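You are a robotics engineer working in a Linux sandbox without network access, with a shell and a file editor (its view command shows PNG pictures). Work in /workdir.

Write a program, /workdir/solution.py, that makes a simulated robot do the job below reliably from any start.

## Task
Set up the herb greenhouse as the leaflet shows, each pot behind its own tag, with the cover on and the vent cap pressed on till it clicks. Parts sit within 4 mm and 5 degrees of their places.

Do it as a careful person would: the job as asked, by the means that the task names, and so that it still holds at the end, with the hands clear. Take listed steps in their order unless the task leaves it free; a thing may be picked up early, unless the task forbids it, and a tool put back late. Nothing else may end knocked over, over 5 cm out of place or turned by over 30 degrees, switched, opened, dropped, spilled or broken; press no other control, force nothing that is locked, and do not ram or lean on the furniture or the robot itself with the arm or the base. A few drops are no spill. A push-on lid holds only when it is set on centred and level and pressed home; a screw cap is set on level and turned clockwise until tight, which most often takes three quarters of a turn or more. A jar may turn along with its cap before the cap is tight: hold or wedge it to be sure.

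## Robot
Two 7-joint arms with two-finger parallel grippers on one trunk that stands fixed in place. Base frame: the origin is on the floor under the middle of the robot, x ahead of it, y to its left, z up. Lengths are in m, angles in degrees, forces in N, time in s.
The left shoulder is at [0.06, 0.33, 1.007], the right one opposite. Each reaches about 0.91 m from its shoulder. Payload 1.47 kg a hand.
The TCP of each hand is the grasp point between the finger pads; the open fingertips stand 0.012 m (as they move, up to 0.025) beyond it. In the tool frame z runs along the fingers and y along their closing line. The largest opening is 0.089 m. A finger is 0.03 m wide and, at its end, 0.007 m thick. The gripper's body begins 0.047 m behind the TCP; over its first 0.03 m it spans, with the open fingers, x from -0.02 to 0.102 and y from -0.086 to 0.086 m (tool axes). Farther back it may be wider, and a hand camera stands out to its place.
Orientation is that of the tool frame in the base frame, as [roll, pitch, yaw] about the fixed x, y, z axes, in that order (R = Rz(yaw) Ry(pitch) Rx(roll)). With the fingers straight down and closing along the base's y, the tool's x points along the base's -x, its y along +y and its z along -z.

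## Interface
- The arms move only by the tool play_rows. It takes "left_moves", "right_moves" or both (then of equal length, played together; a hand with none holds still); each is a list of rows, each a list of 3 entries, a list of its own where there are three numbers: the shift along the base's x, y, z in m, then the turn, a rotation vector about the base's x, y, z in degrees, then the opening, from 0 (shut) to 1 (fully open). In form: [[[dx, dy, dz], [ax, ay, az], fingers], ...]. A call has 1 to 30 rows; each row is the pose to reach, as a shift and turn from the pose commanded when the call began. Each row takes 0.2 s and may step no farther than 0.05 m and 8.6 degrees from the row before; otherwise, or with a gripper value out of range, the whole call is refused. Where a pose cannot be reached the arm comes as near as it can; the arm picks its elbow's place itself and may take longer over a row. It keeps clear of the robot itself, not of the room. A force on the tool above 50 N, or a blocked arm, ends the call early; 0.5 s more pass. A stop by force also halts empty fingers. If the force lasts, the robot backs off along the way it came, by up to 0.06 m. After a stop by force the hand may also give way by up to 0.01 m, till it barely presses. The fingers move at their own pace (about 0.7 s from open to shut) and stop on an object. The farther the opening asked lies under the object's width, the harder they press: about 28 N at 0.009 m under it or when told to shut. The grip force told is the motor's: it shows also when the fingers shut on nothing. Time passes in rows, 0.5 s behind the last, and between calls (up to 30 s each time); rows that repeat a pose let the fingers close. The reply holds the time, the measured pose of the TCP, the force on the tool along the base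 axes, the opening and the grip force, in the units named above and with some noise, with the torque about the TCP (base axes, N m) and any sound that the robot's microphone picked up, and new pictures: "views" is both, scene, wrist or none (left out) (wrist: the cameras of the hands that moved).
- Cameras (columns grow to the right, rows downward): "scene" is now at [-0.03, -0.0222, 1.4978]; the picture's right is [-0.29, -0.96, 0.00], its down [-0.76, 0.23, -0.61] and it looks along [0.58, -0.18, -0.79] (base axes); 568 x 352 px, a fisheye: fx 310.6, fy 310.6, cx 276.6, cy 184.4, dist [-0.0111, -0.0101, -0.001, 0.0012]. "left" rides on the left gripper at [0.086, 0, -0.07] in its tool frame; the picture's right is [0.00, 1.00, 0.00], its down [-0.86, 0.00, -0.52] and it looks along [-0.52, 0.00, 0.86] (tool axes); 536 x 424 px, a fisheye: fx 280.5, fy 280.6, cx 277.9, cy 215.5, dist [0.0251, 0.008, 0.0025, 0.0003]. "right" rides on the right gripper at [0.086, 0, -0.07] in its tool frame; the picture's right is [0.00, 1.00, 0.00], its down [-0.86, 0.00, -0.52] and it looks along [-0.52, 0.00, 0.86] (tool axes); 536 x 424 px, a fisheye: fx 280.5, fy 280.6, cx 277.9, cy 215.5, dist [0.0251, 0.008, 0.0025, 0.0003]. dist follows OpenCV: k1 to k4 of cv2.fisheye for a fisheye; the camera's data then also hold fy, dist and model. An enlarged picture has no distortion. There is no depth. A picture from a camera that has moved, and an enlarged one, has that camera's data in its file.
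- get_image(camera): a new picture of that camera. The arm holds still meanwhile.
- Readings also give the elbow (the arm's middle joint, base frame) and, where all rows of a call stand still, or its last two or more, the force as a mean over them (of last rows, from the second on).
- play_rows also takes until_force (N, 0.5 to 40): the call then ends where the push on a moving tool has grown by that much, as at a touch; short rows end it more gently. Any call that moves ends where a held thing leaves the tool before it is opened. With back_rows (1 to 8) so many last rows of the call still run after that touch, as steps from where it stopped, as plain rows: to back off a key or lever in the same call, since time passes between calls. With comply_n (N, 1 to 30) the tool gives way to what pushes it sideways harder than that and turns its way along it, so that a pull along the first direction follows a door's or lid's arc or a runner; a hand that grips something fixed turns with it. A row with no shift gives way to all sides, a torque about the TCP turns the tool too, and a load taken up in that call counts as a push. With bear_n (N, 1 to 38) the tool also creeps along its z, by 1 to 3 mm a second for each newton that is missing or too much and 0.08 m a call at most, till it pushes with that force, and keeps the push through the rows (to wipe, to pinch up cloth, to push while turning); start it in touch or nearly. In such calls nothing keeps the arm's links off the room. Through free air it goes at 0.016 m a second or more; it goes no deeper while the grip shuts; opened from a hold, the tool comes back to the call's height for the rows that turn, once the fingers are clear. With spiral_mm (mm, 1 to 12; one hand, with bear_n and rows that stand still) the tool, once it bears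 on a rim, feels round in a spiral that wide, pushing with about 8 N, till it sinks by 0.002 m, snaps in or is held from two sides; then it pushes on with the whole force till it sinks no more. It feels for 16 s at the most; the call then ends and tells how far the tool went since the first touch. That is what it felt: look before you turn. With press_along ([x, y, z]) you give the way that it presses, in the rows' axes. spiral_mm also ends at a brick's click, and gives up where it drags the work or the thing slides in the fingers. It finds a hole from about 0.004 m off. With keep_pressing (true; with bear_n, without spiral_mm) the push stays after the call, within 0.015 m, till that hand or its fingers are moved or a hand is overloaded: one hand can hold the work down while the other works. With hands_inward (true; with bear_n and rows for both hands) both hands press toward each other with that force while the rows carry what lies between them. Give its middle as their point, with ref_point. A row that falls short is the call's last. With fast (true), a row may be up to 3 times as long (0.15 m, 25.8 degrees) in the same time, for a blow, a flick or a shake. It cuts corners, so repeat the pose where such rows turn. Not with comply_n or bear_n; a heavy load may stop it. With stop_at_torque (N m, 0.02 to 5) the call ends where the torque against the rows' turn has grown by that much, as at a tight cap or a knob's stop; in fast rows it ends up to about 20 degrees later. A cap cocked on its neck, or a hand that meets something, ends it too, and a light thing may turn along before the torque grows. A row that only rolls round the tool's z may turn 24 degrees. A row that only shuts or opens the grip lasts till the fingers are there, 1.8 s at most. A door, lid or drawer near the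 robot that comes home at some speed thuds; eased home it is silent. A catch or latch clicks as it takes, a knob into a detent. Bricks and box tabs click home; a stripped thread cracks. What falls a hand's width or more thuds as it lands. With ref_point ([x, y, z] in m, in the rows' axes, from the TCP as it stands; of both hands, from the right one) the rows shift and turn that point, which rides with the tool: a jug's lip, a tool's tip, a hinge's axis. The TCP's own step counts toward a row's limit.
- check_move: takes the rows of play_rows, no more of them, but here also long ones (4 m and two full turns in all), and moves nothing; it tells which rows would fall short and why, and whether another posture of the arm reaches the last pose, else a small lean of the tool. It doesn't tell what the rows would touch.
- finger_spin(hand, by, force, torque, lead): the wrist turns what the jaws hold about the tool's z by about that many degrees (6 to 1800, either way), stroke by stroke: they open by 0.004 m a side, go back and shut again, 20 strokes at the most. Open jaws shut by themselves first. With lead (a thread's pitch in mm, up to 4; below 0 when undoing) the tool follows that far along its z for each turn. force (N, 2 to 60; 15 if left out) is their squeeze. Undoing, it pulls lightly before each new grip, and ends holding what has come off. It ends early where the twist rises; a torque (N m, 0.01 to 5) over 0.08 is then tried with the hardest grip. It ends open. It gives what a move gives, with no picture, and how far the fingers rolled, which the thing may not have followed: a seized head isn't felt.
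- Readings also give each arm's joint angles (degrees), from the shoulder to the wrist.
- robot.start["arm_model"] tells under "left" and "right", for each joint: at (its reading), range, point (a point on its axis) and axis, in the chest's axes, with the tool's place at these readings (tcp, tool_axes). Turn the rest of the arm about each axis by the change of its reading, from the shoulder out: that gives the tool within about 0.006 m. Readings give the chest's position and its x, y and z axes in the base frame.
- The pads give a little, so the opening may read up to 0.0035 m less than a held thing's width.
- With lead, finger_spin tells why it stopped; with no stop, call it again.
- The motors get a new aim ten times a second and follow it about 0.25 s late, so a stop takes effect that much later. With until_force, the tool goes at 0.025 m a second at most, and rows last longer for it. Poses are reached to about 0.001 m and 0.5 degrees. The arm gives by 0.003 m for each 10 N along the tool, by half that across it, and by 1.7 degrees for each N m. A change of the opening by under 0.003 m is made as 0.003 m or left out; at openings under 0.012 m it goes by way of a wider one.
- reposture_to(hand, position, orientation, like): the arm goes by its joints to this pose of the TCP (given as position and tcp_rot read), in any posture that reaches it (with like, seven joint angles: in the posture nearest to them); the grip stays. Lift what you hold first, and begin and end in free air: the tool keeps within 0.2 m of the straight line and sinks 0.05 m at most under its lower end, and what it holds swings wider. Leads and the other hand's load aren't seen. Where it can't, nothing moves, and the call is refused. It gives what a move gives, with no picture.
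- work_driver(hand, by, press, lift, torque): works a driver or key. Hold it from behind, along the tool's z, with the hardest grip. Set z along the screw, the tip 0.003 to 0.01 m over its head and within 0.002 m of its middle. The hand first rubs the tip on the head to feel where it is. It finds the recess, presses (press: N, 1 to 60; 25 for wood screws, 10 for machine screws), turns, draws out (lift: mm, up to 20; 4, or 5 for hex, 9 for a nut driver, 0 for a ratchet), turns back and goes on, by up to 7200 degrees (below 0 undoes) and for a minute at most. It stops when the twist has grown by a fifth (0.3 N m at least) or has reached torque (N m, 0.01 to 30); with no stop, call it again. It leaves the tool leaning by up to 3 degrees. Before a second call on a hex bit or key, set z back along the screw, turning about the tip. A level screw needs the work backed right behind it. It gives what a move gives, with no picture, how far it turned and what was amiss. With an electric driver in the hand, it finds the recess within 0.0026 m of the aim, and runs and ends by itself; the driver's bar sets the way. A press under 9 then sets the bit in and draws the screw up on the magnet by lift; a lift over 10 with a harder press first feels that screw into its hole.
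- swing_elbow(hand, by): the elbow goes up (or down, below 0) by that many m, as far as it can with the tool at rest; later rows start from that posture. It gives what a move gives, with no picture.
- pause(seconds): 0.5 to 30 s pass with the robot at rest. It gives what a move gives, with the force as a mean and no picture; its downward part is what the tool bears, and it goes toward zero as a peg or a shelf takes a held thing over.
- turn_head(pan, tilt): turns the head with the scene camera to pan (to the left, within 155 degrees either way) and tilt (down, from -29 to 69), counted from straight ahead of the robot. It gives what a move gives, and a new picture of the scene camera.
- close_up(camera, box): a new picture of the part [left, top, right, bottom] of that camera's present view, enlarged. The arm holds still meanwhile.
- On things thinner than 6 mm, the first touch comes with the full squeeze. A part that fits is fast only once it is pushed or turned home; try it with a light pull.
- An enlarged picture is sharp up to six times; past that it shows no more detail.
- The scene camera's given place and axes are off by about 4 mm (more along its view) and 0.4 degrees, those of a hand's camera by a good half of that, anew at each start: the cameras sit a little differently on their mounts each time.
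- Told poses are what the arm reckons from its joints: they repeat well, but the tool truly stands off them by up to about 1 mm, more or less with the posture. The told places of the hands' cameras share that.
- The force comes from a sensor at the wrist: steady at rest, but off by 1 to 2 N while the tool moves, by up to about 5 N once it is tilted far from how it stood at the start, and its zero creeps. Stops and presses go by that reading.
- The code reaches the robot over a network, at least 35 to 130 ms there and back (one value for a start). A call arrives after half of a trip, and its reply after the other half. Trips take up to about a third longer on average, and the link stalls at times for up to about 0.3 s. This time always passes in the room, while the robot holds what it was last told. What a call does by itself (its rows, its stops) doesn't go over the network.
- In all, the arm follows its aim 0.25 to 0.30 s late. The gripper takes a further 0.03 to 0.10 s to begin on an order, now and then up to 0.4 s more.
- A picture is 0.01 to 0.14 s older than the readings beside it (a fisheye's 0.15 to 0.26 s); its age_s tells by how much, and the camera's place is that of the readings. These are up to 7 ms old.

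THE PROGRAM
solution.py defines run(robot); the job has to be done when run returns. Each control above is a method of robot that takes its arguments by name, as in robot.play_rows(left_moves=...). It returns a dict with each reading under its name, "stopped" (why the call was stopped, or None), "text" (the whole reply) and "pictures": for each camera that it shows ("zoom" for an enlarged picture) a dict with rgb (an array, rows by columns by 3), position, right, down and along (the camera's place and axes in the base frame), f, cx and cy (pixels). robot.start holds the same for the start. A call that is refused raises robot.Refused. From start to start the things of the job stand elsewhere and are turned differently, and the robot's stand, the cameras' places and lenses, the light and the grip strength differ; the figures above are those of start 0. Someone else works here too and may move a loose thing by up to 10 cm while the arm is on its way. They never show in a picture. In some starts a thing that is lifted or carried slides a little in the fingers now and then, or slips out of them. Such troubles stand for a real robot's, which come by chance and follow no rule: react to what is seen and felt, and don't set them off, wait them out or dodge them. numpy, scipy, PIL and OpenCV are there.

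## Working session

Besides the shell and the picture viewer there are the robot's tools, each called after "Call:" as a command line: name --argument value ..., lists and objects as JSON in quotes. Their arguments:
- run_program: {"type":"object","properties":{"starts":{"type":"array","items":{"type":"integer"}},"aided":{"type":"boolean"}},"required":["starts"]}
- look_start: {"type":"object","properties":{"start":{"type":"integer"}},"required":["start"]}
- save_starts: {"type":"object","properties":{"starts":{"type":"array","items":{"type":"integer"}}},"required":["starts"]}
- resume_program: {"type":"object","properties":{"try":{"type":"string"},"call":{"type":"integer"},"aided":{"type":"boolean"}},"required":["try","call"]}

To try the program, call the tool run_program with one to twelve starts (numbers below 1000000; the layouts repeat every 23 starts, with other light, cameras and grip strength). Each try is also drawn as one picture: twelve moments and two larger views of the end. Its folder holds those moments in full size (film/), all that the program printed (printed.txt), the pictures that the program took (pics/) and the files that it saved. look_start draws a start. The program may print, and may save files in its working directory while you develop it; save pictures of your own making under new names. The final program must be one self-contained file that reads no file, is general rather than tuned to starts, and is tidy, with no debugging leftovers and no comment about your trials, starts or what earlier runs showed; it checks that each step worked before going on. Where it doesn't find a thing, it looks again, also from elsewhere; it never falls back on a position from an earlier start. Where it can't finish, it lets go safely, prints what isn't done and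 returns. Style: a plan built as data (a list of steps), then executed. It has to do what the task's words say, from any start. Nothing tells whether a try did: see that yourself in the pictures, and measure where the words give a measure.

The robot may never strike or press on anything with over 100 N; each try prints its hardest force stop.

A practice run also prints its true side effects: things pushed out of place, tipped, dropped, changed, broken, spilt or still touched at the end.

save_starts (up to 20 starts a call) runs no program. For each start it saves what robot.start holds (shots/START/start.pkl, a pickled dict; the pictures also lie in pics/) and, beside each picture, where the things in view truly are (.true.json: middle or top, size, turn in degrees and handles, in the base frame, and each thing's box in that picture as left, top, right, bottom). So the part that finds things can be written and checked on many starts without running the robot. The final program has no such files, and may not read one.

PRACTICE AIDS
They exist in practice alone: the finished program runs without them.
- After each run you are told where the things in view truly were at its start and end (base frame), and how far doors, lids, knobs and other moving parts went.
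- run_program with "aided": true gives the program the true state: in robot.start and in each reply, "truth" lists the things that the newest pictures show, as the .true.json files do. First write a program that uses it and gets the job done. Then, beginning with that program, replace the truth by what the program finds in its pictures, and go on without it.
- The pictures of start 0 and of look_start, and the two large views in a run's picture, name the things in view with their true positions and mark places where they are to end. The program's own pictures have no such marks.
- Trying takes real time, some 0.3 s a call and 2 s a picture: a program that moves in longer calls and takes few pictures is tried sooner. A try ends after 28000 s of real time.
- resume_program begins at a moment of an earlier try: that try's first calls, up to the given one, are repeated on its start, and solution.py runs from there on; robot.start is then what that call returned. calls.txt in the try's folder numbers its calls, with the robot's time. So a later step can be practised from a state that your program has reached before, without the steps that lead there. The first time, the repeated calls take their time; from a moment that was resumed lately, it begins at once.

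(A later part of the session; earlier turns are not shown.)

```bash
cd /workdir && cat src/f_*.py src/g_*.py
```

```text
# ---------------------------------------------------------------- the parts
# Each part's frame has z up and its origin in the middle of its underside (the deck's: of its top face).
# x runs from front to back when the part is in place; the long sides and the tags' faces run along y.

HERBS = {"basil": "red", "chives": "blue", "sage": "yellow"}
TABLE, BOARD, RAILS = 0.74, 0.010, 0.012
TROUGH_SIZE, TROUGH_WALL = (0.120, 0.280, 0.062), 0.0045
DECK_SIZE, DECK_SEAT = (0.106, 0.266, 0.003), 0.0537
BAYS, HOLE_X, HOLE_RADIUS = (0.078, 0.0, -0.078), 0.014, 0.0243
SLOT_X, SOCKET_TOP = -0.0362, 0.0125
POT_RADIUS, POT_HEIGHT, POT_COLLAR, PLANT_TOP = 0.027, 0.054, 0.042, 0.078
TAG_WIDTH, TAG_HEIGHT, TAG_NECK, STEM_WIDTH, TAG_THICKNESS = 0.0356, 0.050, 0.024, 0.0115, 0.003
COVER_SIZE, NECK_RADIUS, NECK_TOP = (0.105, 0.265, 0.077), 0.014, 0.097
CAP_RADIUS, CAP_HEIGHT, CAP_DEPTH = 0.0185, 0.014, 0.007

ROUND, EITHER_WAY = range(0, 360, 15), (0, 180)
ALL_ROUND = np.array([(0, 0), (0, 0), (1, 0), (-1, 0), (0, 1), (0, -1), (1, 1), (-1, -1), (1, -1), (-1, 1)])
TO_AND_FRO = np.array([(x, 0) for x in (0, 0, -1, 1, -2, 2, -3, 3)])

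# A way to lie: the poses over a table at z = 0, the outlines to search for, and those for a close look.
# A part in a steady rest is level, on one of the supports that it may have at first.
Rest = namedtuple("Rest", "poses outlines close steady")
# solids: convex bodies. spins: the turns about z that leave it alike. cell: the step of a search.
# supports: the heights on which it may stand. stable: the pitches in which it can be laid down.
# held, seated: what shows of it in these states. holder: what stays behind when it is taken.
Shape = namedtuple("Shape", "solids colour spins cell supports stable rests held seated holder", defaults=[()])
# The jaws close on point along one of the axes, and reach past it by depth. pitches: the least, the best
# and the largest lean of the fingers against the part's z when it is set on its seat.
Hold = namedtuple("Hold", "point axes depth width opening release pitches")
# The part is looked at from standoff (nearer, higher) and at the heights over its seat, where mark shows
# the seat. It is lowered to sink, or up to drop higher where the hand needs room, and must come down to
# within slack. offsets: where to try. Under the height entry it is in its guide already.
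Setting = namedtuple("Setting", "standoff heights mark sink drop slack offsets entry", defaults=[0])


def laid(solids, level, yaw, pitch=0, roll=0):
    """The pose in which a part, so turned, has its middle over the origin and its lowest point on level."""
    rotation = Rotation.from_euler("ZXY", (yaw, roll, pitch), degrees=True).as_matrix()
    points = np.vstack(solids) @ rotation.T
    return pose_of((*-(points.min(0) + points.max(0))[:2] / 2, level - points[:, 2].min()), rotation)


def rests(solids, outlines, levels, yaws, leans=((0, 0),), close=None, steady=False):
    return [Rest([laid(solids, level, yaw, *lean) for yaw in yaws], outlines, close or outlines, steady)
            for level in levels for lean in leans]


def sides(turns):
    return [turn(side * UP)[:, 1] for side in turns]


def make_trough():
    x, y, z = np.multiply(TROUGH_SIZE, (0.5, 0.5, 1))
    walls = [box((s * x, s * (x - TROUGH_WALL)), (-y, y), (0, z)) for s in (1, -1)]
    walls += [box((-x, x), (s * y, s * (y - TROUGH_WALL)), (0, z)) for s in (1, -1)]
    outlines = [Outline("green", rounded(2 * x, 2 * y, 0.006, (0.002, z - 0.001)))]
    ways = rests(walls, outlines, [0], range(-90, 90, 5), steady=True)
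    return Part("trough", Shape(walls, None, EITHER_WAY, 0.004, (), (), ways, (), outlines))


def make_deck(trough):
    raised = [box((-0.018, 0.018), (y - 0.002, y + 0.002), (0, 0.027)) for y in (-0.118, 0.118)]
    raised += [box((SLOT_X - 0.006, SLOT_X + 0.006), (y - 0.0125, y + 0.0125), (0, SOCKET_TOP)) for y in BAYS]
    plate = np.vstack([rectangle(*DECK_SIZE[:2], z) for z in (0.0, -DECK_SIZE[2])])
    solids = [plate] + raised
    holes = [Outline("not white", circle(HOLE_RADIUS, 0, HOLE_X, y), behind=raised) for y in BAYS]
    slots = [Outline("dark", rectangle(0.004, 0.013, SOCKET_TOP, SLOT_X, y)) for y in BAYS]
    outlines = holes + slots + [Outline("white", plate[:4], behind=raised)]
    ways = rests(solids, outlines, (BOARD + RAILS, BOARD / 2), range(0, 360, 5), steady=True)
    ways += rests(solids, outlines, (0.005, 0.045), range(0, 360, 6), [(0, 0), (25, 0), (-25, 0), (0, 15), (0, -15)])
    ways += rests(solids, outlines, [0.005], range(0, 360, 6), [(50, 0), (-50, 0)])
    shape = Shape(solids, None, [0], 0.003, (0, BOARD, BOARD + RAILS), (), ways, outlines, holes + slots)
    hold = Hold((SLOT_X, 0, 0.0067), sides(EITHER_WAY), 0.0057, 0.024, 0.040, 0.036, (8, 25, 45))
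    setting = Setting((0.11, 0.04), (0.025,), (), -0.006, 0.001, 0.003, 0.0015 * ALL_ROUND)
    return Part("deck", shape, [hold], setting, trough, DECK_SEAT * UP)


def make_pot(herb, deck):
    colour = HERBS[herb]
    collar = cylinder(POT_RADIUS, POT_COLLAR, POT_HEIGHT)
    cone = np.vstack([circle(0.0235, POT_COLLAR), circle(0.017, 0.0)])
    body = np.vstack([collar, circle(0.017, 0.0)])
    soil = Outline("dark", circle(POT_RADIUS - 0.0025, POT_HEIGHT))
    standing, hanging = [soil, Outline(colour, body)], [soil, Outline(colour, collar)]
    lying = [Outline(colour, collar, behind=[cone]), Outline(colour, cone, behind=[collar])]
    ways = rests([body], standing, [BOARD / 2], [0], steady=True)
    ways += rests([body], hanging, [DECK_SEAT - POT_COLLAR], [0]) + rests([body], standing, [DECK_SEAT], [0])
    ways += rests([body], lying, (0.005, 0.03, 0.055), ROUND, [(77, 0)])
    ways += rests([body], standing, (0.005, 0.035), range(0, 360, 30), [(25, 0), (50, 0)])
    shape = Shape([body, cylinder(0.014, POT_HEIGHT, PLANT_TOP)], colour, ROUND, 0.002, (0, BOARD), (0, 77), ways,
                  standing, hanging)
    hold = Hold((0, 0, 0.048), sides(ROUND), 0.011, 2 * POT_RADIUS, 0.074, 0.061, (0, 25, 65))
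    setting = Setting((0.04, 0.09), (0.05,), [Outline("not white", circle(HOLE_RADIUS, POT_COLLAR))],
                      0.004, 0.022, 0.008, 0.003 * ALL_ROUND)
    return Part(herb + " pot", shape, [hold], setting, deck, (HOLE_X, 0, -POT_COLLAR))


def make_tag(herb, deck):
    colour, half, stem = HERBS[herb], TAG_WIDTH / 2, STEM_WIDTH / 2
    profiles = ([(half, TAG_NECK), (half, TAG_HEIGHT - 0.0033), (half - 0.001, TAG_HEIGHT - 0.001),
                 (half - 0.0033, TAG_HEIGHT)], [(0.003, 0.0), (stem, 0.005), (stem, TAG_NECK)])
    solids = [np.vstack([box((-TAG_THICKNESS / 2, TAG_THICKNESS / 2), (-y, y), (z,)) for y, z in profile])
              for profile in profiles]
    head, foot = (Outline(colour, body, behind=[other]) for body, other in (solids, solids[::-1]))
    ways = rests(solids, [head], [BOARD], range(-90, 90, 15), steady=True)
    ways += rests(solids, [head], [DECK_SEAT + SOCKET_TOP - TAG_NECK], range(-90, 90, 15))
    ways += rests(solids, [head, foot], (0.005, 0.03, 0.055), ROUND,
                  [(90, 0), (55, 0), (125, 0), (20, 0), (160, 0), (90, 40), (90, -40)])
    shape = Shape(solids, colour, EITHER_WAY, 0.002, [BOARD], [90], ways, [head, foot], [head],
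                  [box((-0.008, 0.008), (-0.012, 0.012), (0, 0.026))])
    hold = Hold((0, 0, 0.040), sides(EITHER_WAY), 0.013, TAG_WIDTH, 0.050, 0.044, (0, 22, 66))
    setting = Setting((0.0, 0.07), (0.036, 0.028), [Outline("dark", rectangle(0.004, 0.013, TAG_NECK))],
                      -0.003, 0.009, 0.003, 0.0005 * TO_AND_FRO, 0.019)
    return Part(herb + " tag", shape, [hold], setting, deck, (SLOT_X, 0, SOCKET_TOP - TAG_NECK))


def make_cover(trough):
    """The clear walls look grey; through the roof, their lower edge frames a lighter patch."""
    length, width = COVER_SIZE[0] - 0.004, COVER_SIZE[1] - 0.004
    solids = [np.vstack([rectangle(*COVER_SIZE[:2], z) for z in (0, COVER_SIZE[2])]),
              cylinder(NECK_RADIUS, COVER_SIZE[2], NECK_TOP)]
    vent = Outline("dark", circle(0.011, NECK_TOP))
    walls = [Outline("grey", rounded(length, width, 0.003, (0.0, COVER_SIZE[2] - 0.001))), vent]
    ways = rests(solids, walls, [BOARD / 2], range(-90, 90, 5), close=[vent], steady=True)
    ways += rests(solids, walls, (0.005, 0.06), range(0, 360, 6), [(0, 0), (20, 0), (0, 12)], close=[vent])
    shape = Shape(solids, None, EITHER_WAY, 0.003, (0, BOARD), (), ways,
                  [Outline("light", rectangle(length, width, 0.0015)), vent], [vent])
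    hold = Hold((0, 0, COVER_SIZE[2] + 0.010), sides(ROUND), 0.007, 2 * NECK_RADIUS, 0.05, 0.05, (8, 26, 45))
    setting = Setting((0.0, 0.065), (0.06,), (), -0.006, 0.001, 0.0028, 0.0015 * ALL_ROUND)
    return Part("cover", shape, [hold], setting, trough, DECK_SEAT * UP)


def make_cap(cover):
    solids = [cylinder(CAP_RADIUS, 0, CAP_HEIGHT)]
    top = [Outline("green", circle(CAP_RADIUS - 0.0002, CAP_HEIGHT - 0.001))]
    whole = [Outline("green", cylinder(CAP_RADIUS - 0.0002, 0.0005, CAP_HEIGHT - 0.001))]
    levels = (0.005, 0.03, DECK_SEAT + COVER_SIZE[2])
    ways = rests(solids, top, [BOARD / 2], [0], steady=True)
    ways += rests(solids, whole, levels, [0]) + rests(solids, whole, levels, ROUND, [(30, 0), (90, 0)])
    shape = Shape(solids, "green", ROUND, 0.002, (0, BOARD), (0, 90), ways, top, top)
    hold = Hold((0, 0, 0.007), sides(ROUND), 0.0055, 2 * CAP_RADIUS, 0.06, 0.05, (0, 20, 65))
    setting = Setting((0.04, 0.017), (0.013,), [Outline("dark", circle(0.011, CAP_DEPTH))],
                      -0.003, 0.001, 0.003, 0.001 * ALL_ROUND)
    return Part("cap", shape, [hold], setting, cover, (NECK_TOP - CAP_DEPTH) * UP)


class Part:
    def __init__(self, name, shape, holds=(), setting=None, base=None, seat=(0, 0, 0)):
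        self.name, self.shape, self.holds, self.setting = name, shape, holds, setting
        self.base, self.seat = base, pose_of(seat)
        self.skin = skin(shape.solids, 0.03 * norm(np.ptp(np.vstack(shape.solids), axis=0)))
        self.centre = (self.skin.min(0) + self.skin.max(0)) / 2
        self.radius = norm(self.skin - self.centre, axis=1).max()
        self.pose = self.first_pose = None
        self.rest, self.views = None, []
        self.placed, self.upset = base is None, False

    def solids(self):
        return [place(self.pose, body) for body in self.shape.solids]

    def middle(self):
        return place(self.pose, self.centre)

    def spread(self, shift, tilt, yaw):
        """How far off each coordinate of its pose may be; an upright round part has no yaw to find."""
        return [shift] * 3 + [tilt, tilt, yaw if tilt or self.shape.spins is not ROUND else 0]

    def seat_pose(self):
        return self.base.pose @ self.seat


def make_parts():
    """All parts by name. The bay of each pot and tag is filled in from the leaflet."""
    trough = make_trough()
    deck, cover = make_deck(trough), make_cover(trough)
    herbs = [make(herb, deck) for make in (make_pot, make_tag) for herb in HERBS]
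    return {part.name: part for part in (trough, deck, *herbs, cover, make_cap(cover))}


def herbs_on_leaflet(view):
    """The herbs from left to right as the leaflet's largest drawing of the pots has them, or None."""
    rgb = cv2.GaussianBlur(view.rgb, (0, 0), 1.0)
    paper = has_tint(rgb, "pale") & (rgb.min(-1) > 0.6 * np.percentile(rgb.min(-1), 95))
    patches = cv2.findContours(cv2.erode(np.uint8(paper), np.ones((5, 5))), cv2.RETR_EXTERNAL, cv2.CHAIN_APPROX_NONE)[0]
    if not patches:
        return None
    border = max(patches, key=cv2.contourArea)
    sheet = cv2.drawContours(np.zeros(paper.shape, np.float32), [border], -1, 1.0, cv2.FILLED)
    width = cv2.boundingRect(border)[2]
    masks = [cv2.GaussianBlur(sheet * has_tint(rgb, colour), (0, 0), width / 100) for colour in HERBS.values()]
    group = cv2.minMaxLoc(np.prod([cv2.GaussianBlur(mask, (0, 0), width / 25) for mask in masks], axis=0))[3]
    near = cv2.circle(np.zeros_like(sheet), group, width // 10, 1.0, cv2.FILLED)
    spots = {herb: cv2.minMaxLoc(near * (1.5 * mask - 0.5 * sum(masks)))[3] for herb, mask in zip(HERBS, masks)}
    herbs = sorted(spots, key=spots.get)
    steps = np.diff([spots[herb] for herb in herbs], axis=0) / width
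    return herbs if (steps[:, 0] > 0.02).all() and (np.abs(steps) < 0.09).all() else None


# ---------------------------------------------------------------- the arms

FULL_OPENING, FINGER_HALF_WIDTH = 0.0888, 0.015
UPPER_ARM, FOREARM, WRIST_OFFSET, HAND_LENGTH = 0.2977, 0.351, 0.076, 0.2468
ELBOW_UP = (0, 20, 0, 90, 0, 50, 0)
CAMERA_MOUNT = pose_of((0.0857, 0.0, -0.0703), turn((0, -31.15, 0)) @ turn((0, 0, 90)))
FINGER_SKIN = skin([box((-0.015, 0.015), (0, 0.007), (-0.006, 0)), box((-0.015, 0.015), (0, 0.011), (-0.04, -0.006))], 0.005)
FINGER_SKIN = np.vstack([FINGER_SKIN, skin([box((-0.018, 0.018), (0, 0.03), (-0.075, -0.034))], 0.012)])
PALM_SKIN = np.vstack([skin([box((-0.02, 0.102), (-0.086, 0.086), (-0.077, -0.047))], 0.018),
                       skin([box((-0.05, 0.11), (-0.07, 0.07), (-0.25, -0.077))], 0.035)])
# The straight edges of an open finger as the hand's camera sees them, in the tool frame.
FINGER_EDGES = np.array([
    [[12.0, -69.8, -45.4], [12.0, -62.1, -37.7]], [[15.0, -53.0, -29.0], [15.0, -52.9, -11.9]],
    [[15.0, -51.9, -2.4], [15.0, -51.9, 10.3]], [[15.0, -51.0, 10.25], [15.0, -47.2, 10.25]],
    [[9.4, -44.3, 10.2], [-10.5, -44.3, 10.15]], [[-14.2, -44.3, 7.5], [-14.2, -44.3, -22.6]]]) / 1000


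def lean(azimuth, tilt, roll=0.0):
    """Tool axes with the fingers down, leaning by tilt toward azimuth, and the camera on that side."""
    return Rotation.from_euler("ZXY", (azimuth, roll, -tilt), degrees=True).as_matrix() * (1, -1, -1)


def lean_of(tool):
    azimuth, roll, pitch = Rotation.from_matrix(tool[:3, :3] * (1, -1, -1)).as_euler("ZXY", degrees=True)
    return np.array([azimuth, -pitch, roll])


def finger_length(width):
    """How far the fingertips stand beyond the TCP at an opening."""
    return float(np.sqrt(0.055 ** 2 - (width / 2 - 0.009) ** 2) - 0.030)


def pinch(point, width, depth, azimuth, tilt, roll=0.0):
    """The tool pose that has point midway across the pads, and the fingertips' low corner depth under it."""
    level, axes = lean(azimuth, 0, roll), lean(azimuth, tilt, roll)
    way, slope = (1 if tilt >= 0 else -1), np.tan(np.radians(abs(tilt) + 0.01))
    ahead = min(depth / slope, 2 * FINGER_HALF_WIDTH * np.hypot(1, slope) - depth * slope)
    corner = point + level @ (way * (depth * slope - ahead) / 2, 0, depth)
    return pose_of(corner - axes @ (-way * FINGER_HALF_WIDTH, 0, finger_length(width)), axes)


def hand_points(width):
    """Points all over the hand, in the tool frame."""
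    finger = FINGER_SKIN + (0, width / 2, finger_length(width))
    return np.vstack([finger, finger * (1, -1, 1), PALM_SKIN])


def close_up(robot, camera, wide, points):
    """A picture of the part of a wide view that holds the points, enlarged where that is possible."""
    pixels = wide.project(points)
    size = np.array(wide.rgb.shape[1::-1])
    half = int(max(np.ptp(pixels, axis=0).max() / 2, 46))
    if half > 0.4 * size[1]:
        return robot.get_image(camera=camera)["pictures"][camera]
    middle = np.clip((pixels.min(0) + pixels.max(0)) / 2, half, size - half).astype(int)
    return robot.close_up(camera=camera, box=np.append(middle - half, middle + half).tolist())["pictures"]["zoom"]


class Arm:
    def __init__(self, robot, side):
        self.robot, self.side = robot, side
        self.shoulder = np.add(robot.start["chest position"], robot.start["arm_model"][side]["point"][1])
        self.home = pose_of((0.45, 1.6 * self.shoulder[1], 1.05), lean(0, 10))
        self.lens = View(robot.start["pictures"][side])
        self.mount, self.mount_support = CAMERA_MOUNT, 0.0
        self.load = self.hold = self.held = None
        self.stuck = False
        self.read(robot.start)
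        self.aim, self.opening = self.pose, self.width

    def read(self, reply):
        axes = Rotation.from_euler("xyz", reply[self.side + "_tcp_rot"], degrees=True).as_matrix()
        self.pose = pose_of(reply[self.side + "_position"], axes)
        self.width = reply[self.side + "_width"]
        self.force = np.array(reply.get(self.side + "_mean force", reply[self.side + "_wrist_force"]))
        if self.load:
            self.load.pose = self.pose @ self.held
        return reply

    def strain(self, tool):
        """How awkward a pose, or each of a stack, is with the elbow up: 0 if easy, over 1 if hardly reached."""
        along = tool[..., :3, 2]
        flange, elbow = tool[..., :3, 3] - HAND_LENGTH * along, self.shoulder
        for _ in range(3):
            side = unit(elbow - flange - dot(elbow - flange, along) * along)
            wrist = flange + WRIST_OFFSET * side
            reach, line = norm(wrist - self.shoulder, axis=-1, keepdims=True), unit(wrist - self.shoulder)
            run = np.clip((reach ** 2 + UPPER_ARM ** 2 - FOREARM ** 2) / (2 * reach), -UPPER_ARM, UPPER_ARM)
            elbow = self.shoulder + run * line + np.sqrt(UPPER_ARM ** 2 - run ** 2) * unit(UP - line[..., 2:] * line)
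        bend, twist = np.degrees(np.arccos(np.clip([dot(unit(wrist - elbow), along), -dot(side, tool[..., :3, 0])], -1, 1)))
        excess = [(reach - 0.6) / 0.04, (0.35 - reach) / 0.05, (38 - bend) / 20, (twist - 80) / 110, (twist - 140) / 15,
                  (TABLE + 0.12 - wrist[..., 2:]) / 0.04]
        return (np.maximum(excess, 0) ** 2).sum(0)[..., 0]

    def posture(self, tool):
        """A pose's position and lean, with the azimuth counted the way that the wrist can turn."""
        azimuth, tilt, roll = lean_of(tool)
        return np.array([*tool[:3, 3], nearest(azimuth, heading(tool[:3, 3] - self.shoulder), 360), tilt, roll])

    def send(self, steps, **options):
        fingers = float(np.clip(self.opening / FULL_OPENING, 0, 1))
        rows = [[step[:3].tolist(), step[3:].tolist(), fingers] for step in steps]
        return self.read(self.robot.play_rows(**{self.side + "_moves": rows}, **options))

    def play(self, poses, **options):
        """Plays one call's poses and tells whether it ended at a touch that was asked for."""
        stopped = self.send([between(self.aim, pose) for pose in poses], **options)["stopped"] or ""
        miss = between(poses[-1], self.pose)
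        arrived = not stopped and norm(miss[:3]) < 0.0015 and norm(miss[3:]) < 1
        self.aim = nudged(poses[-1], 0.3 * miss) if arrived else self.pose
        if self.load and ("left the tool" in stopped or self.width < self.hold.width / 3):
            part, self.load = self.load, None
            raise Trouble(f"the {part.name} slipped out of the fingers")
        if "as much as was asked" in stopped:
            return True
        if stopped or norm(miss[:3]) > 0.008 or norm(miss[3:]) > 4:
            self.stuck = True
            raise Trouble(f"the {self.side} arm fell short of its aim ({stopped or 'out of reach'})")
        return False

    def move(self, *path, step=0.045, settle=2, **options):
        """Goes along straight lines through the path's poses, easing in and out; True after a touch."""
        path = (self.aim,) + path
        legs = [between(a, b) for a, b in zip(path, path[1:])]
        marks = np.cumsum([0] + [max(norm(leg[:3]) / step, norm(leg[3:]) / 7.5, 1e-6) for leg in legs])
        rows = np.arange(1, int(marks[-1]) + 4)
        pace = np.cumsum(np.minimum(3, np.minimum(rows, rows[::-1])))
        poses = []
        for at in np.interp(pace / pace[-1] * marks[-1], marks, range(len(marks))):
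            leg = min(int(at), len(legs) - 1)
            poses.append(nudged(path[leg], (at - leg) * legs[leg]))
        poses += [path[-1]] * settle
        return any(self.play(call, **options) for call in np.array_split(poses, (len(poses) + 29) // 30))

    def rise(self, height):
        self.move(shifted(self.aim, height * UP), step=0.02, settle=1)

    def grip(self, opening):
        self.opening = opening
        self.play([self.aim] * 2)

    def go_home(self):
        angles = Rotation.from_matrix(self.home[:3, :3]).as_euler("xyz", degrees=True)
        self.read(self.robot.reposture_to(hand=self.side, position=self.home[:3, 3].tolist(),
                                          orientation=angles.tolist(), like=list(ELBOW_UP)))
        self.aim, self.stuck = self.pose, False

    def look(self, points=None):
        """The hand camera's view, enlarged round the points if there are any."""
        self.lens.pose = self.pose @ self.mount
        if points is None:
            picture = self.robot.get_image(camera=self.side)["pictures"][self.side]
        else:
            picture = close_up(self.robot, self.side, self.lens, points)
        half, tip = self.width / 2, finger_length(self.width) - 0.0015
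        bodies = [box((-0.03, 0.035), (-0.05, 0.05), (-0.08, -0.047))]
        for s in (1, -1):
            bodies.append(box((-FINGER_HALF_WIDTH, FINGER_HALF_WIDTH), (s * half, s * (half + 0.009)), (-0.05, tip)))
            bodies.append(box((-0.018, 0.018), (s * (half + 0.006), s * (half + 0.03)), (-0.06, tip - 0.034)))
        return View(picture, self.pose @ self.mount, [place(self.pose, body) for body in bodies])

    def calibrate(self, view):
        """Finds how the camera sits on the hand from where a wide view has the open fingers."""
        bare = copy(view)
        bare.blockers = []
        edges = [Outline("dark", e, True) for edge in FINGER_EDGES for e in (edge, edge[::-1] * (1, -1, 1))]
        found = fit([bare], self.pose, edges, [0.004] * 3 + [0.2] * 3, (0.005, 0.002, 0.001, 0.0005))
        if found.support > self.mount_support:
            self.mount, self.mount_support = inv(found.pose) @ view.pose, found.support
            view.pose = self.pose @ self.mount
```

```bash
cd /workdir && sed -n 1,290p src/h_job.py
```

```text
# ---------------------------------------------------------------- finding the parts

Find = namedtuple("Find", "score pose rest")
POOR_FIT, GOOD_FIT, SURE_FIT = 0.4, 0.55, 0.85
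COARSE, FINE = (0.006, 0.003, 0.0015), (0.004, 0.002, 0.001, 0.0005)
SEARCH_PASSES = ((3, 2, 1, 0.8), (1.2, 1, 0.8))
HEAD_POSES = ((0, 44), (12, 50), (-12, 38))
SURVEY_AT, SURVEY_RADIUS = [np.array((0.69, y, TABLE)) for y in (0.15, -0.15, 0.45, -0.45)], 0.22
# From where a hand's camera looks for a part: how much farther off than usual, and how far aside.
VANTAGES = ((1.0, 0.0), (1.4, 0.09), (1.4, -0.09))
CARRY_GAP, CARRY_MARGIN = 0.02, 0.014


def merit(found, enough=0.6):
    return found.support * min(1.0, found.seen / enough)


def best_of(finds):
    return max(finds, key=lambda find: find.score, default=Find(0.0, None, None))


def around(pose, outlines, margin):
    """The corners of a box round the outlines of a part."""
    points = place(pose, np.vstack([outline.points for outline in outlines]))
    return box(*zip(points.min(0) - margin, points.max(0) + margin))


class Workbench:
    """What is known of the parts, and the means to look for them."""

    def __init__(self, robot):
        self.robot = robot
        self.arms = [Arm(robot, "left"), Arm(robot, "right")]
        self.worker = None
        self.parts = make_parts()
        self.trough = self.parts["trough"]
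        self.table = TABLE
        self.fixtures = {}
        self.head_turns = 0

    def others(self, part):
        return [other for other in self.parts.values() if other is not part and other.pose is not None]

    def obstacles(self, part):
        """All that is known to stand on the table, but for one part."""
        groups = [other.solids() for other in self.others(part)] + list(self.fixtures.values())
        return [body for group in groups for body in group]

    def use(self, arm):
        """Parks the other arm, or both."""
        for idle in self.arms:
            if idle is not arm and norm(between(idle.aim, idle.home)[:3]) > 0.01:
                if idle is self.worker:
                    self.travel(idle, idle.home)
                idle.go_home()
        self.worker = arm

    def travel(self, arm, goal):
        """Takes the hand and its load straight up, across with a gap over all that is in the way, and down."""
        body = hand_points(max(arm.width, arm.opening))
        if arm.load:
            body = np.vstack([body, place(arm.held, arm.load.skin)])
        start, end = arm.posture(arm.aim), arm.posture(goal)
        count = int(max(norm((end - start)[:3]) / 0.01, norm((end - start)[3:]) / 4)) + 2
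        line = np.array([pose_of(at[:3], lean(*at[3:])) for at in np.linspace(start, end, count)])
        relief = Relief(self.obstacles(arm.load), self.table + BOARD, CARRY_MARGIN)
        lifts = np.maximum(0, CARRY_GAP - relief.gap(place(line, body)))
        ramps = 0.015 * np.maximum(0, np.abs(np.arange(count) - np.arange(count)[:, None]) - 1)
        path = [shifted(pose, lift * UP) for pose, lift in zip(line, (lifts - ramps).max(1))]
        arm.move(*path, goal, step=0.03 if arm.load else 0.04, settle=3)

    def hover(self, point, distance, aside=0.0):
        """Brings a hand's camera over a point; the hand at work does it, unless that is far more awkward."""
        poses = [(arm, pose_of(point - axes @ (distance * arm.mount[:3, 2] + arm.mount[:3, 3] + (0, aside, 0)), axes))
                 for arm in self.arms
                 for axes in (lean(heading(point - arm.shoulder), tilt) for tilt in range(15, 55, 5))]
        arm, pose = min(poses, key=lambda one: one[0].strain(one[1]) + 1.5 * (one[0] is not self.worker))
        self.use(arm)
        arm.opening = FULL_OPENING
        self.travel(arm, pose)
        if arm.mount_support < 0.9:
            arm.calibrate(arm.look())
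        return arm

    def masked(self, view, part):
        """A view without the other parts of the same colour."""
        colour = part.shape.colour
        return view.past(body for other in self.others(part) if colour and other.shape.colour == colour
                         for body in other.solids())

    def judge(self, views, part, pose, rest, reaches):
        """Fits a part that is taken to lie in a certain way."""
        found = fit(views, pose, rest.outlines, part.spread(0.005, 0 if rest.steady else 8, 5), reaches, part.centre)
        score, colour = merit(found), part.shape.colour
        if colour:
            score *= min(1.0, 0.4 + 1.5 * max(painted(view, found.pose, rest.outlines, colour) for view in views))
        return Find(score, found.pose, rest)

    def search(self, view, part, middle, radius):
        """The likenesses of a part within radius of middle; in any pose if it may have been upset."""
        view, cell = self.masked(view, part), part.shape.cell
        origin, finds = pose_of((*middle[:2], self.table)), []
        for steady in (True, False) if part.upset else (True,):
            peaks = [Find(score, pose, rest) for rest in part.shape.rests if rest.steady == steady
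                     for score, pose in sweep(view, rest.outlines, origin @ np.array(rest.poses), radius, cell, 4)]
            for peak in sorted(peaks, key=lambda find: -find.score)[:4 if steady else 8]:
                find = best_of(self.judge([view], part, peak.pose, peak.rest, cell * np.array(reaches))
                               for reaches in SEARCH_PASSES)
                finds.append(find._replace(pose=self.levelled(view, part, find, peak.pose[2, 3])))
        return sorted(finds, key=lambda find: -find.score)

    def levelled(self, view, part, find, level):
        """One view tells distance poorly: slides a find along the line of sight to where it can rest."""
        if view.from_afar:
            return view.slid(find.pose, level)
        lowest = part.skin[:, 2].min()
        for support in part.shape.supports if find.rest.steady else ():
            if -0.0065 < find.pose[2, 3] + lowest - self.table - support < 0.0035:
                return view.slid(find.pose, self.table + support - lowest)
        return find.pose

    def look_round(self):
        """The head camera's view with the arms out of the way, from a new head pose each time."""
        self.use(None)
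        pan, tilt = HEAD_POSES[self.head_turns % len(HEAD_POSES)]
        self.head_turns += 1
        return View(self.robot.turn_head(pan=pan, tilt=tilt)["pictures"]["scene"])

    def survey(self, *parts):
        """Finds parts roughly, anywhere on the table, with the head's camera."""
        wide, square = self.look_round(), rectangle(2 * SURVEY_RADIUS, 2 * SURVEY_RADIUS, 0.03)
        views = [View(close_up(self.robot, "scene", wide, square + middle)) for middle in SURVEY_AT]
        for part in parts:
            find = best_of(find for view, middle in zip(views, SURVEY_AT)
                           for find in self.search(view, part, middle, SURVEY_RADIUS))
            if find.score > POOR_FIT:
                self.note(part, find.pose)

    def note(self, part, pose):
        """Takes down where a part is; all that sits in the trough goes with it."""
        if part is self.trough:
            pose = upright(pose[:3, 3], nearest(yaw_of(pose), 0, 180))
            self.table = pose[2, 3]
            self.fixtures.setdefault("leaflet", [place(pose, box((0.2, 0.4), (-0.25, 0.25), (0, 0.27)))])
        if part.placed and part.pose is not None:
            for other in self.others(part):
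                if other.placed:
                    other.pose = pose @ inv(part.pose) @ other.pose
        if not part.placed and not part.upset:
            part.first_pose = pose
            self.fixtures[part.name] = [place(pose, body) for body in part.shape.holder]
        part.pose = pose

    def look_closer(self, part, guess):
        """Fits a part to enlarged views from two sides."""
        middle, views = place(guess.pose, part.centre), []
        for aside in (0.07, -0.07):
            arm = self.hover(middle, 0.19 + 0.45 * part.radius, aside)
            views.append(self.masked(arm.look(middle + box(*[(-part.radius - 0.01, part.radius + 0.01)] * 3)), part))
        finds = [guess] + [find for view in views for find in self.search(view, part, middle, 0.025)[:4]]
        finds = [self.judge(views, part, find.pose, find.rest, (0.008,) + COARSE + (0.001,)) for find in finds]
        return best_of(find._replace(score=find.score + 0.04 * find.rest.steady) for find in finds), views

    def places_to_look(self, part):
        """Where it was, from several sides; where the head's camera sees it; then all along the table."""
        for anew in (False, True):
            if anew:
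                self.survey(part)
            yield from ((part.middle(), *vantage) for vantage in VANTAGES)
        yield from ((point, 1.7, 0.0) for point in SURVEY_AT)

    def find(self, part):
        """Finds a part exactly, with a hand's camera."""
        for point, farther, aside in self.places_to_look(part):
            views = [self.hover(point, farther * (0.2 + 0.45 * part.radius), aside).look()]
            find = best_of(self.search(views[0], part, point, 0.12 * farther))
            if find.score > POOR_FIT and (part.upset or find.score < GOOD_FIT):
                find, views = self.look_closer(part, find)
            if find.score > GOOD_FIT:
                self.note(part, find.pose)
                part.rest, part.views = find.rest, views
                return
            part.upset = part is not self.trough
        raise Trouble(f"the {part.name} is nowhere to be seen")


# ---------------------------------------------------------------- choosing grips

# The hand takes the part with a lean (azimuth, tilt, roll) and brings it to target.
Move = namedtuple("Move", "cost arm hold lean target")
NO_MOVE = Move(np.inf, None, None, None, None)
TILTS = range(-35, 65, 5)
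EASY, HOPELESS = 1.8, 6.0


def cheapest(moves):
    return min(moves, key=lambda move: move.cost, default=NO_MOVE)


class Chooser:
    """Weighs the ways to take a part and to set it down, among the things that stand on the table."""

    def __init__(self, bench, part, failures=()):
        self.bench, self.part, self.failures = bench, part, failures
        self.near, self.wide = (Relief(bench.obstacles(part), bench.table, margin) for margin in (0, 0.006))

    def tool(self, pose, hold, angles):
        """The tool's pose for a grip, as deep as what lies under the part allows."""
        point = place(pose, hold.point)
        floor = max(self.near.under(point), place(pose, self.part.skin)[:, 2].min())
        return pinch(point, hold.width, np.clip(point[2] - floor - 0.001, 0.001, hold.depth), *angles)

    def crowding(self, tools, opening, allowed):
        """The cost of a hand's being near things, where it may stay higher by allowed."""
        points = place(tools, hand_points(opening))
        lift, wide_lift = (np.maximum(0, -relief.gap(points)) for relief in (self.near, self.wide))
        beyond = np.maximum(0, lift - allowed)
        return (0.3 * np.minimum(1, lift / allowed) + np.minimum(beyond / 0.001, 2 + beyond / 0.005)
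                + 0.4 * np.minimum(1, (wide_lift - lift) / 0.01))

    def picks(self, arm, pose, hold):
        """The leans with which an arm can take the part in a pose, the tool's poses and their costs."""
        axes = [axis for axis in np.array(hold.axes) @ pose[:3, :3].T if abs(axis[2]) < 0.65]
        leans = np.array([(heading(axis) - 90, tilt, np.degrees(np.arcsin(axis[2]))) for axis in axes for tilt in TILTS])
        tools = np.array([self.tool(pose, hold, angles) for angles in leans]).reshape(-1, 4, 4)
        costs = np.maximum(arm.strain(tools), arm.strain(pose_of(0.08 * UP) @ tools))
        for failed in self.failures:
            costs += 1.5 * (norm(tools[:, :3, :3] - failed[:3, :3], axis=(1, 2)) < 0.4) * (apart(failed, pose) < 0.05)
        keep = np.flatnonzero(costs < HOPELESS / 2)
        return leans[keep], tools[keep], costs[keep] + self.crowding(tools[keep], hold.opening, 0.002)

    def carry(self, arm, pose, hold, picks, target, allowed):
        """The cheapest of the picks for bringing the part from pose to target, in any spin that fits."""
        leans, tools, costs = picks
        targets = np.array([target @ upright((0, 0, 0), spin) for spin in self.part.shape.spins])
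        ends = targets[:, None] @ inv(pose) @ tools
        swing = np.abs(ends[..., :3, :3] - tools[:, :3, :3]).sum((-1, -2))
        costs = costs + arm.strain(ends) + 0.03 * swing + 4 * ends[..., 2, 1] ** 2
        spins, rows = np.unravel_index(np.argsort(costs, axis=None)[:300], costs.shape)
        costs = costs[spins, rows] + self.crowding(ends[spins, rows], hold.release, allowed)
        costs += 0.4 * (self.bench.worker not in (None, arm))
        return cheapest(Move(cost, arm, hold, leans[row], targets[spin]) for cost, spin, row in zip(costs, spins, rows))

    def to_seat(self, pose):
        part, hold = self.part, self.part.holds[0]
        least, best, most = hold.pitches
        moves = []
        for arm in self.bench.arms:
            leans, tools, costs = self.picks(arm, pose, hold)
            up = pose[:3, 2] @ tools[:, :3, :3]
            pitch = np.degrees(np.arctan2(up[:, 0], -up[:, 2]))
            costs = costs + 0.8 * (1 - 1 / (1 + ((pitch - best) / 18) ** 2))
            keep = (pitch > least - 1) & (pitch < most + 1)
            moves.append(self.carry(arm, pose, hold, (leans[keep], tools[keep], costs[keep]), part.seat_pose(),
                                    part.setting.drop))
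        return cheapest(moves)

    def free_poses(self, pitches):
        """Poses on free parts of the table: in front of the trough, and where other parts have been."""
        part, bench = self.part, self.bench
        if not part.shape.stable:
            return [part.first_pose]
        firsts = [other.first_pose[:3, 3] for other in bench.parts.values() if other.first_pose is not None]
        spots = [(min(first[0] for first in firsts), bench.trough.pose[1, 3] + y, bench.table) for y in (0, 0.07, -0.07)]
        spots += [(x, y, bench.table + BOARD) for x, y, _ in firsts]
        poses = [pose_of(spot) @ laid(part.shape.solids[:2], 0, yaw, pitch) for spot in spots for pitch in pitches
                 for yaw in (range(0, 360, 30) if pitch else [0])]
        return [pose for pose in poses if self.wide.gap(place(pose, 1.3 * (part.skin - part.centre) * (1, 1, 1)
                                                              + part.centre)) > -0.012]

    def to_better_place(self):
        """The move to a free place that is cheapest together with the move from there to the seat."""
        part, best = self.part, NO_MOVE
        ways = [(arm, hold, self.picks(arm, part.pose, hold)) for arm in self.bench.arms for hold in part.holds]
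        moves = [cheapest(self.carry(arm, part.pose, hold, picks, target, 0.004) for arm, hold, picks in ways)
                 for target in self.free_poses(part.shape.stable)]
        for move in sorted(moves, key=lambda move: move.cost):
            if move.cost < min(best.cost, HOPELESS):
                best = cheapest([best, move._replace(cost=move.cost + self.to_seat(move.target).cost)])
        return best


# ---------------------------------------------------------------- handling the parts

PRESS_LIMIT = 44
MOVES_PER_TRY = 5
```

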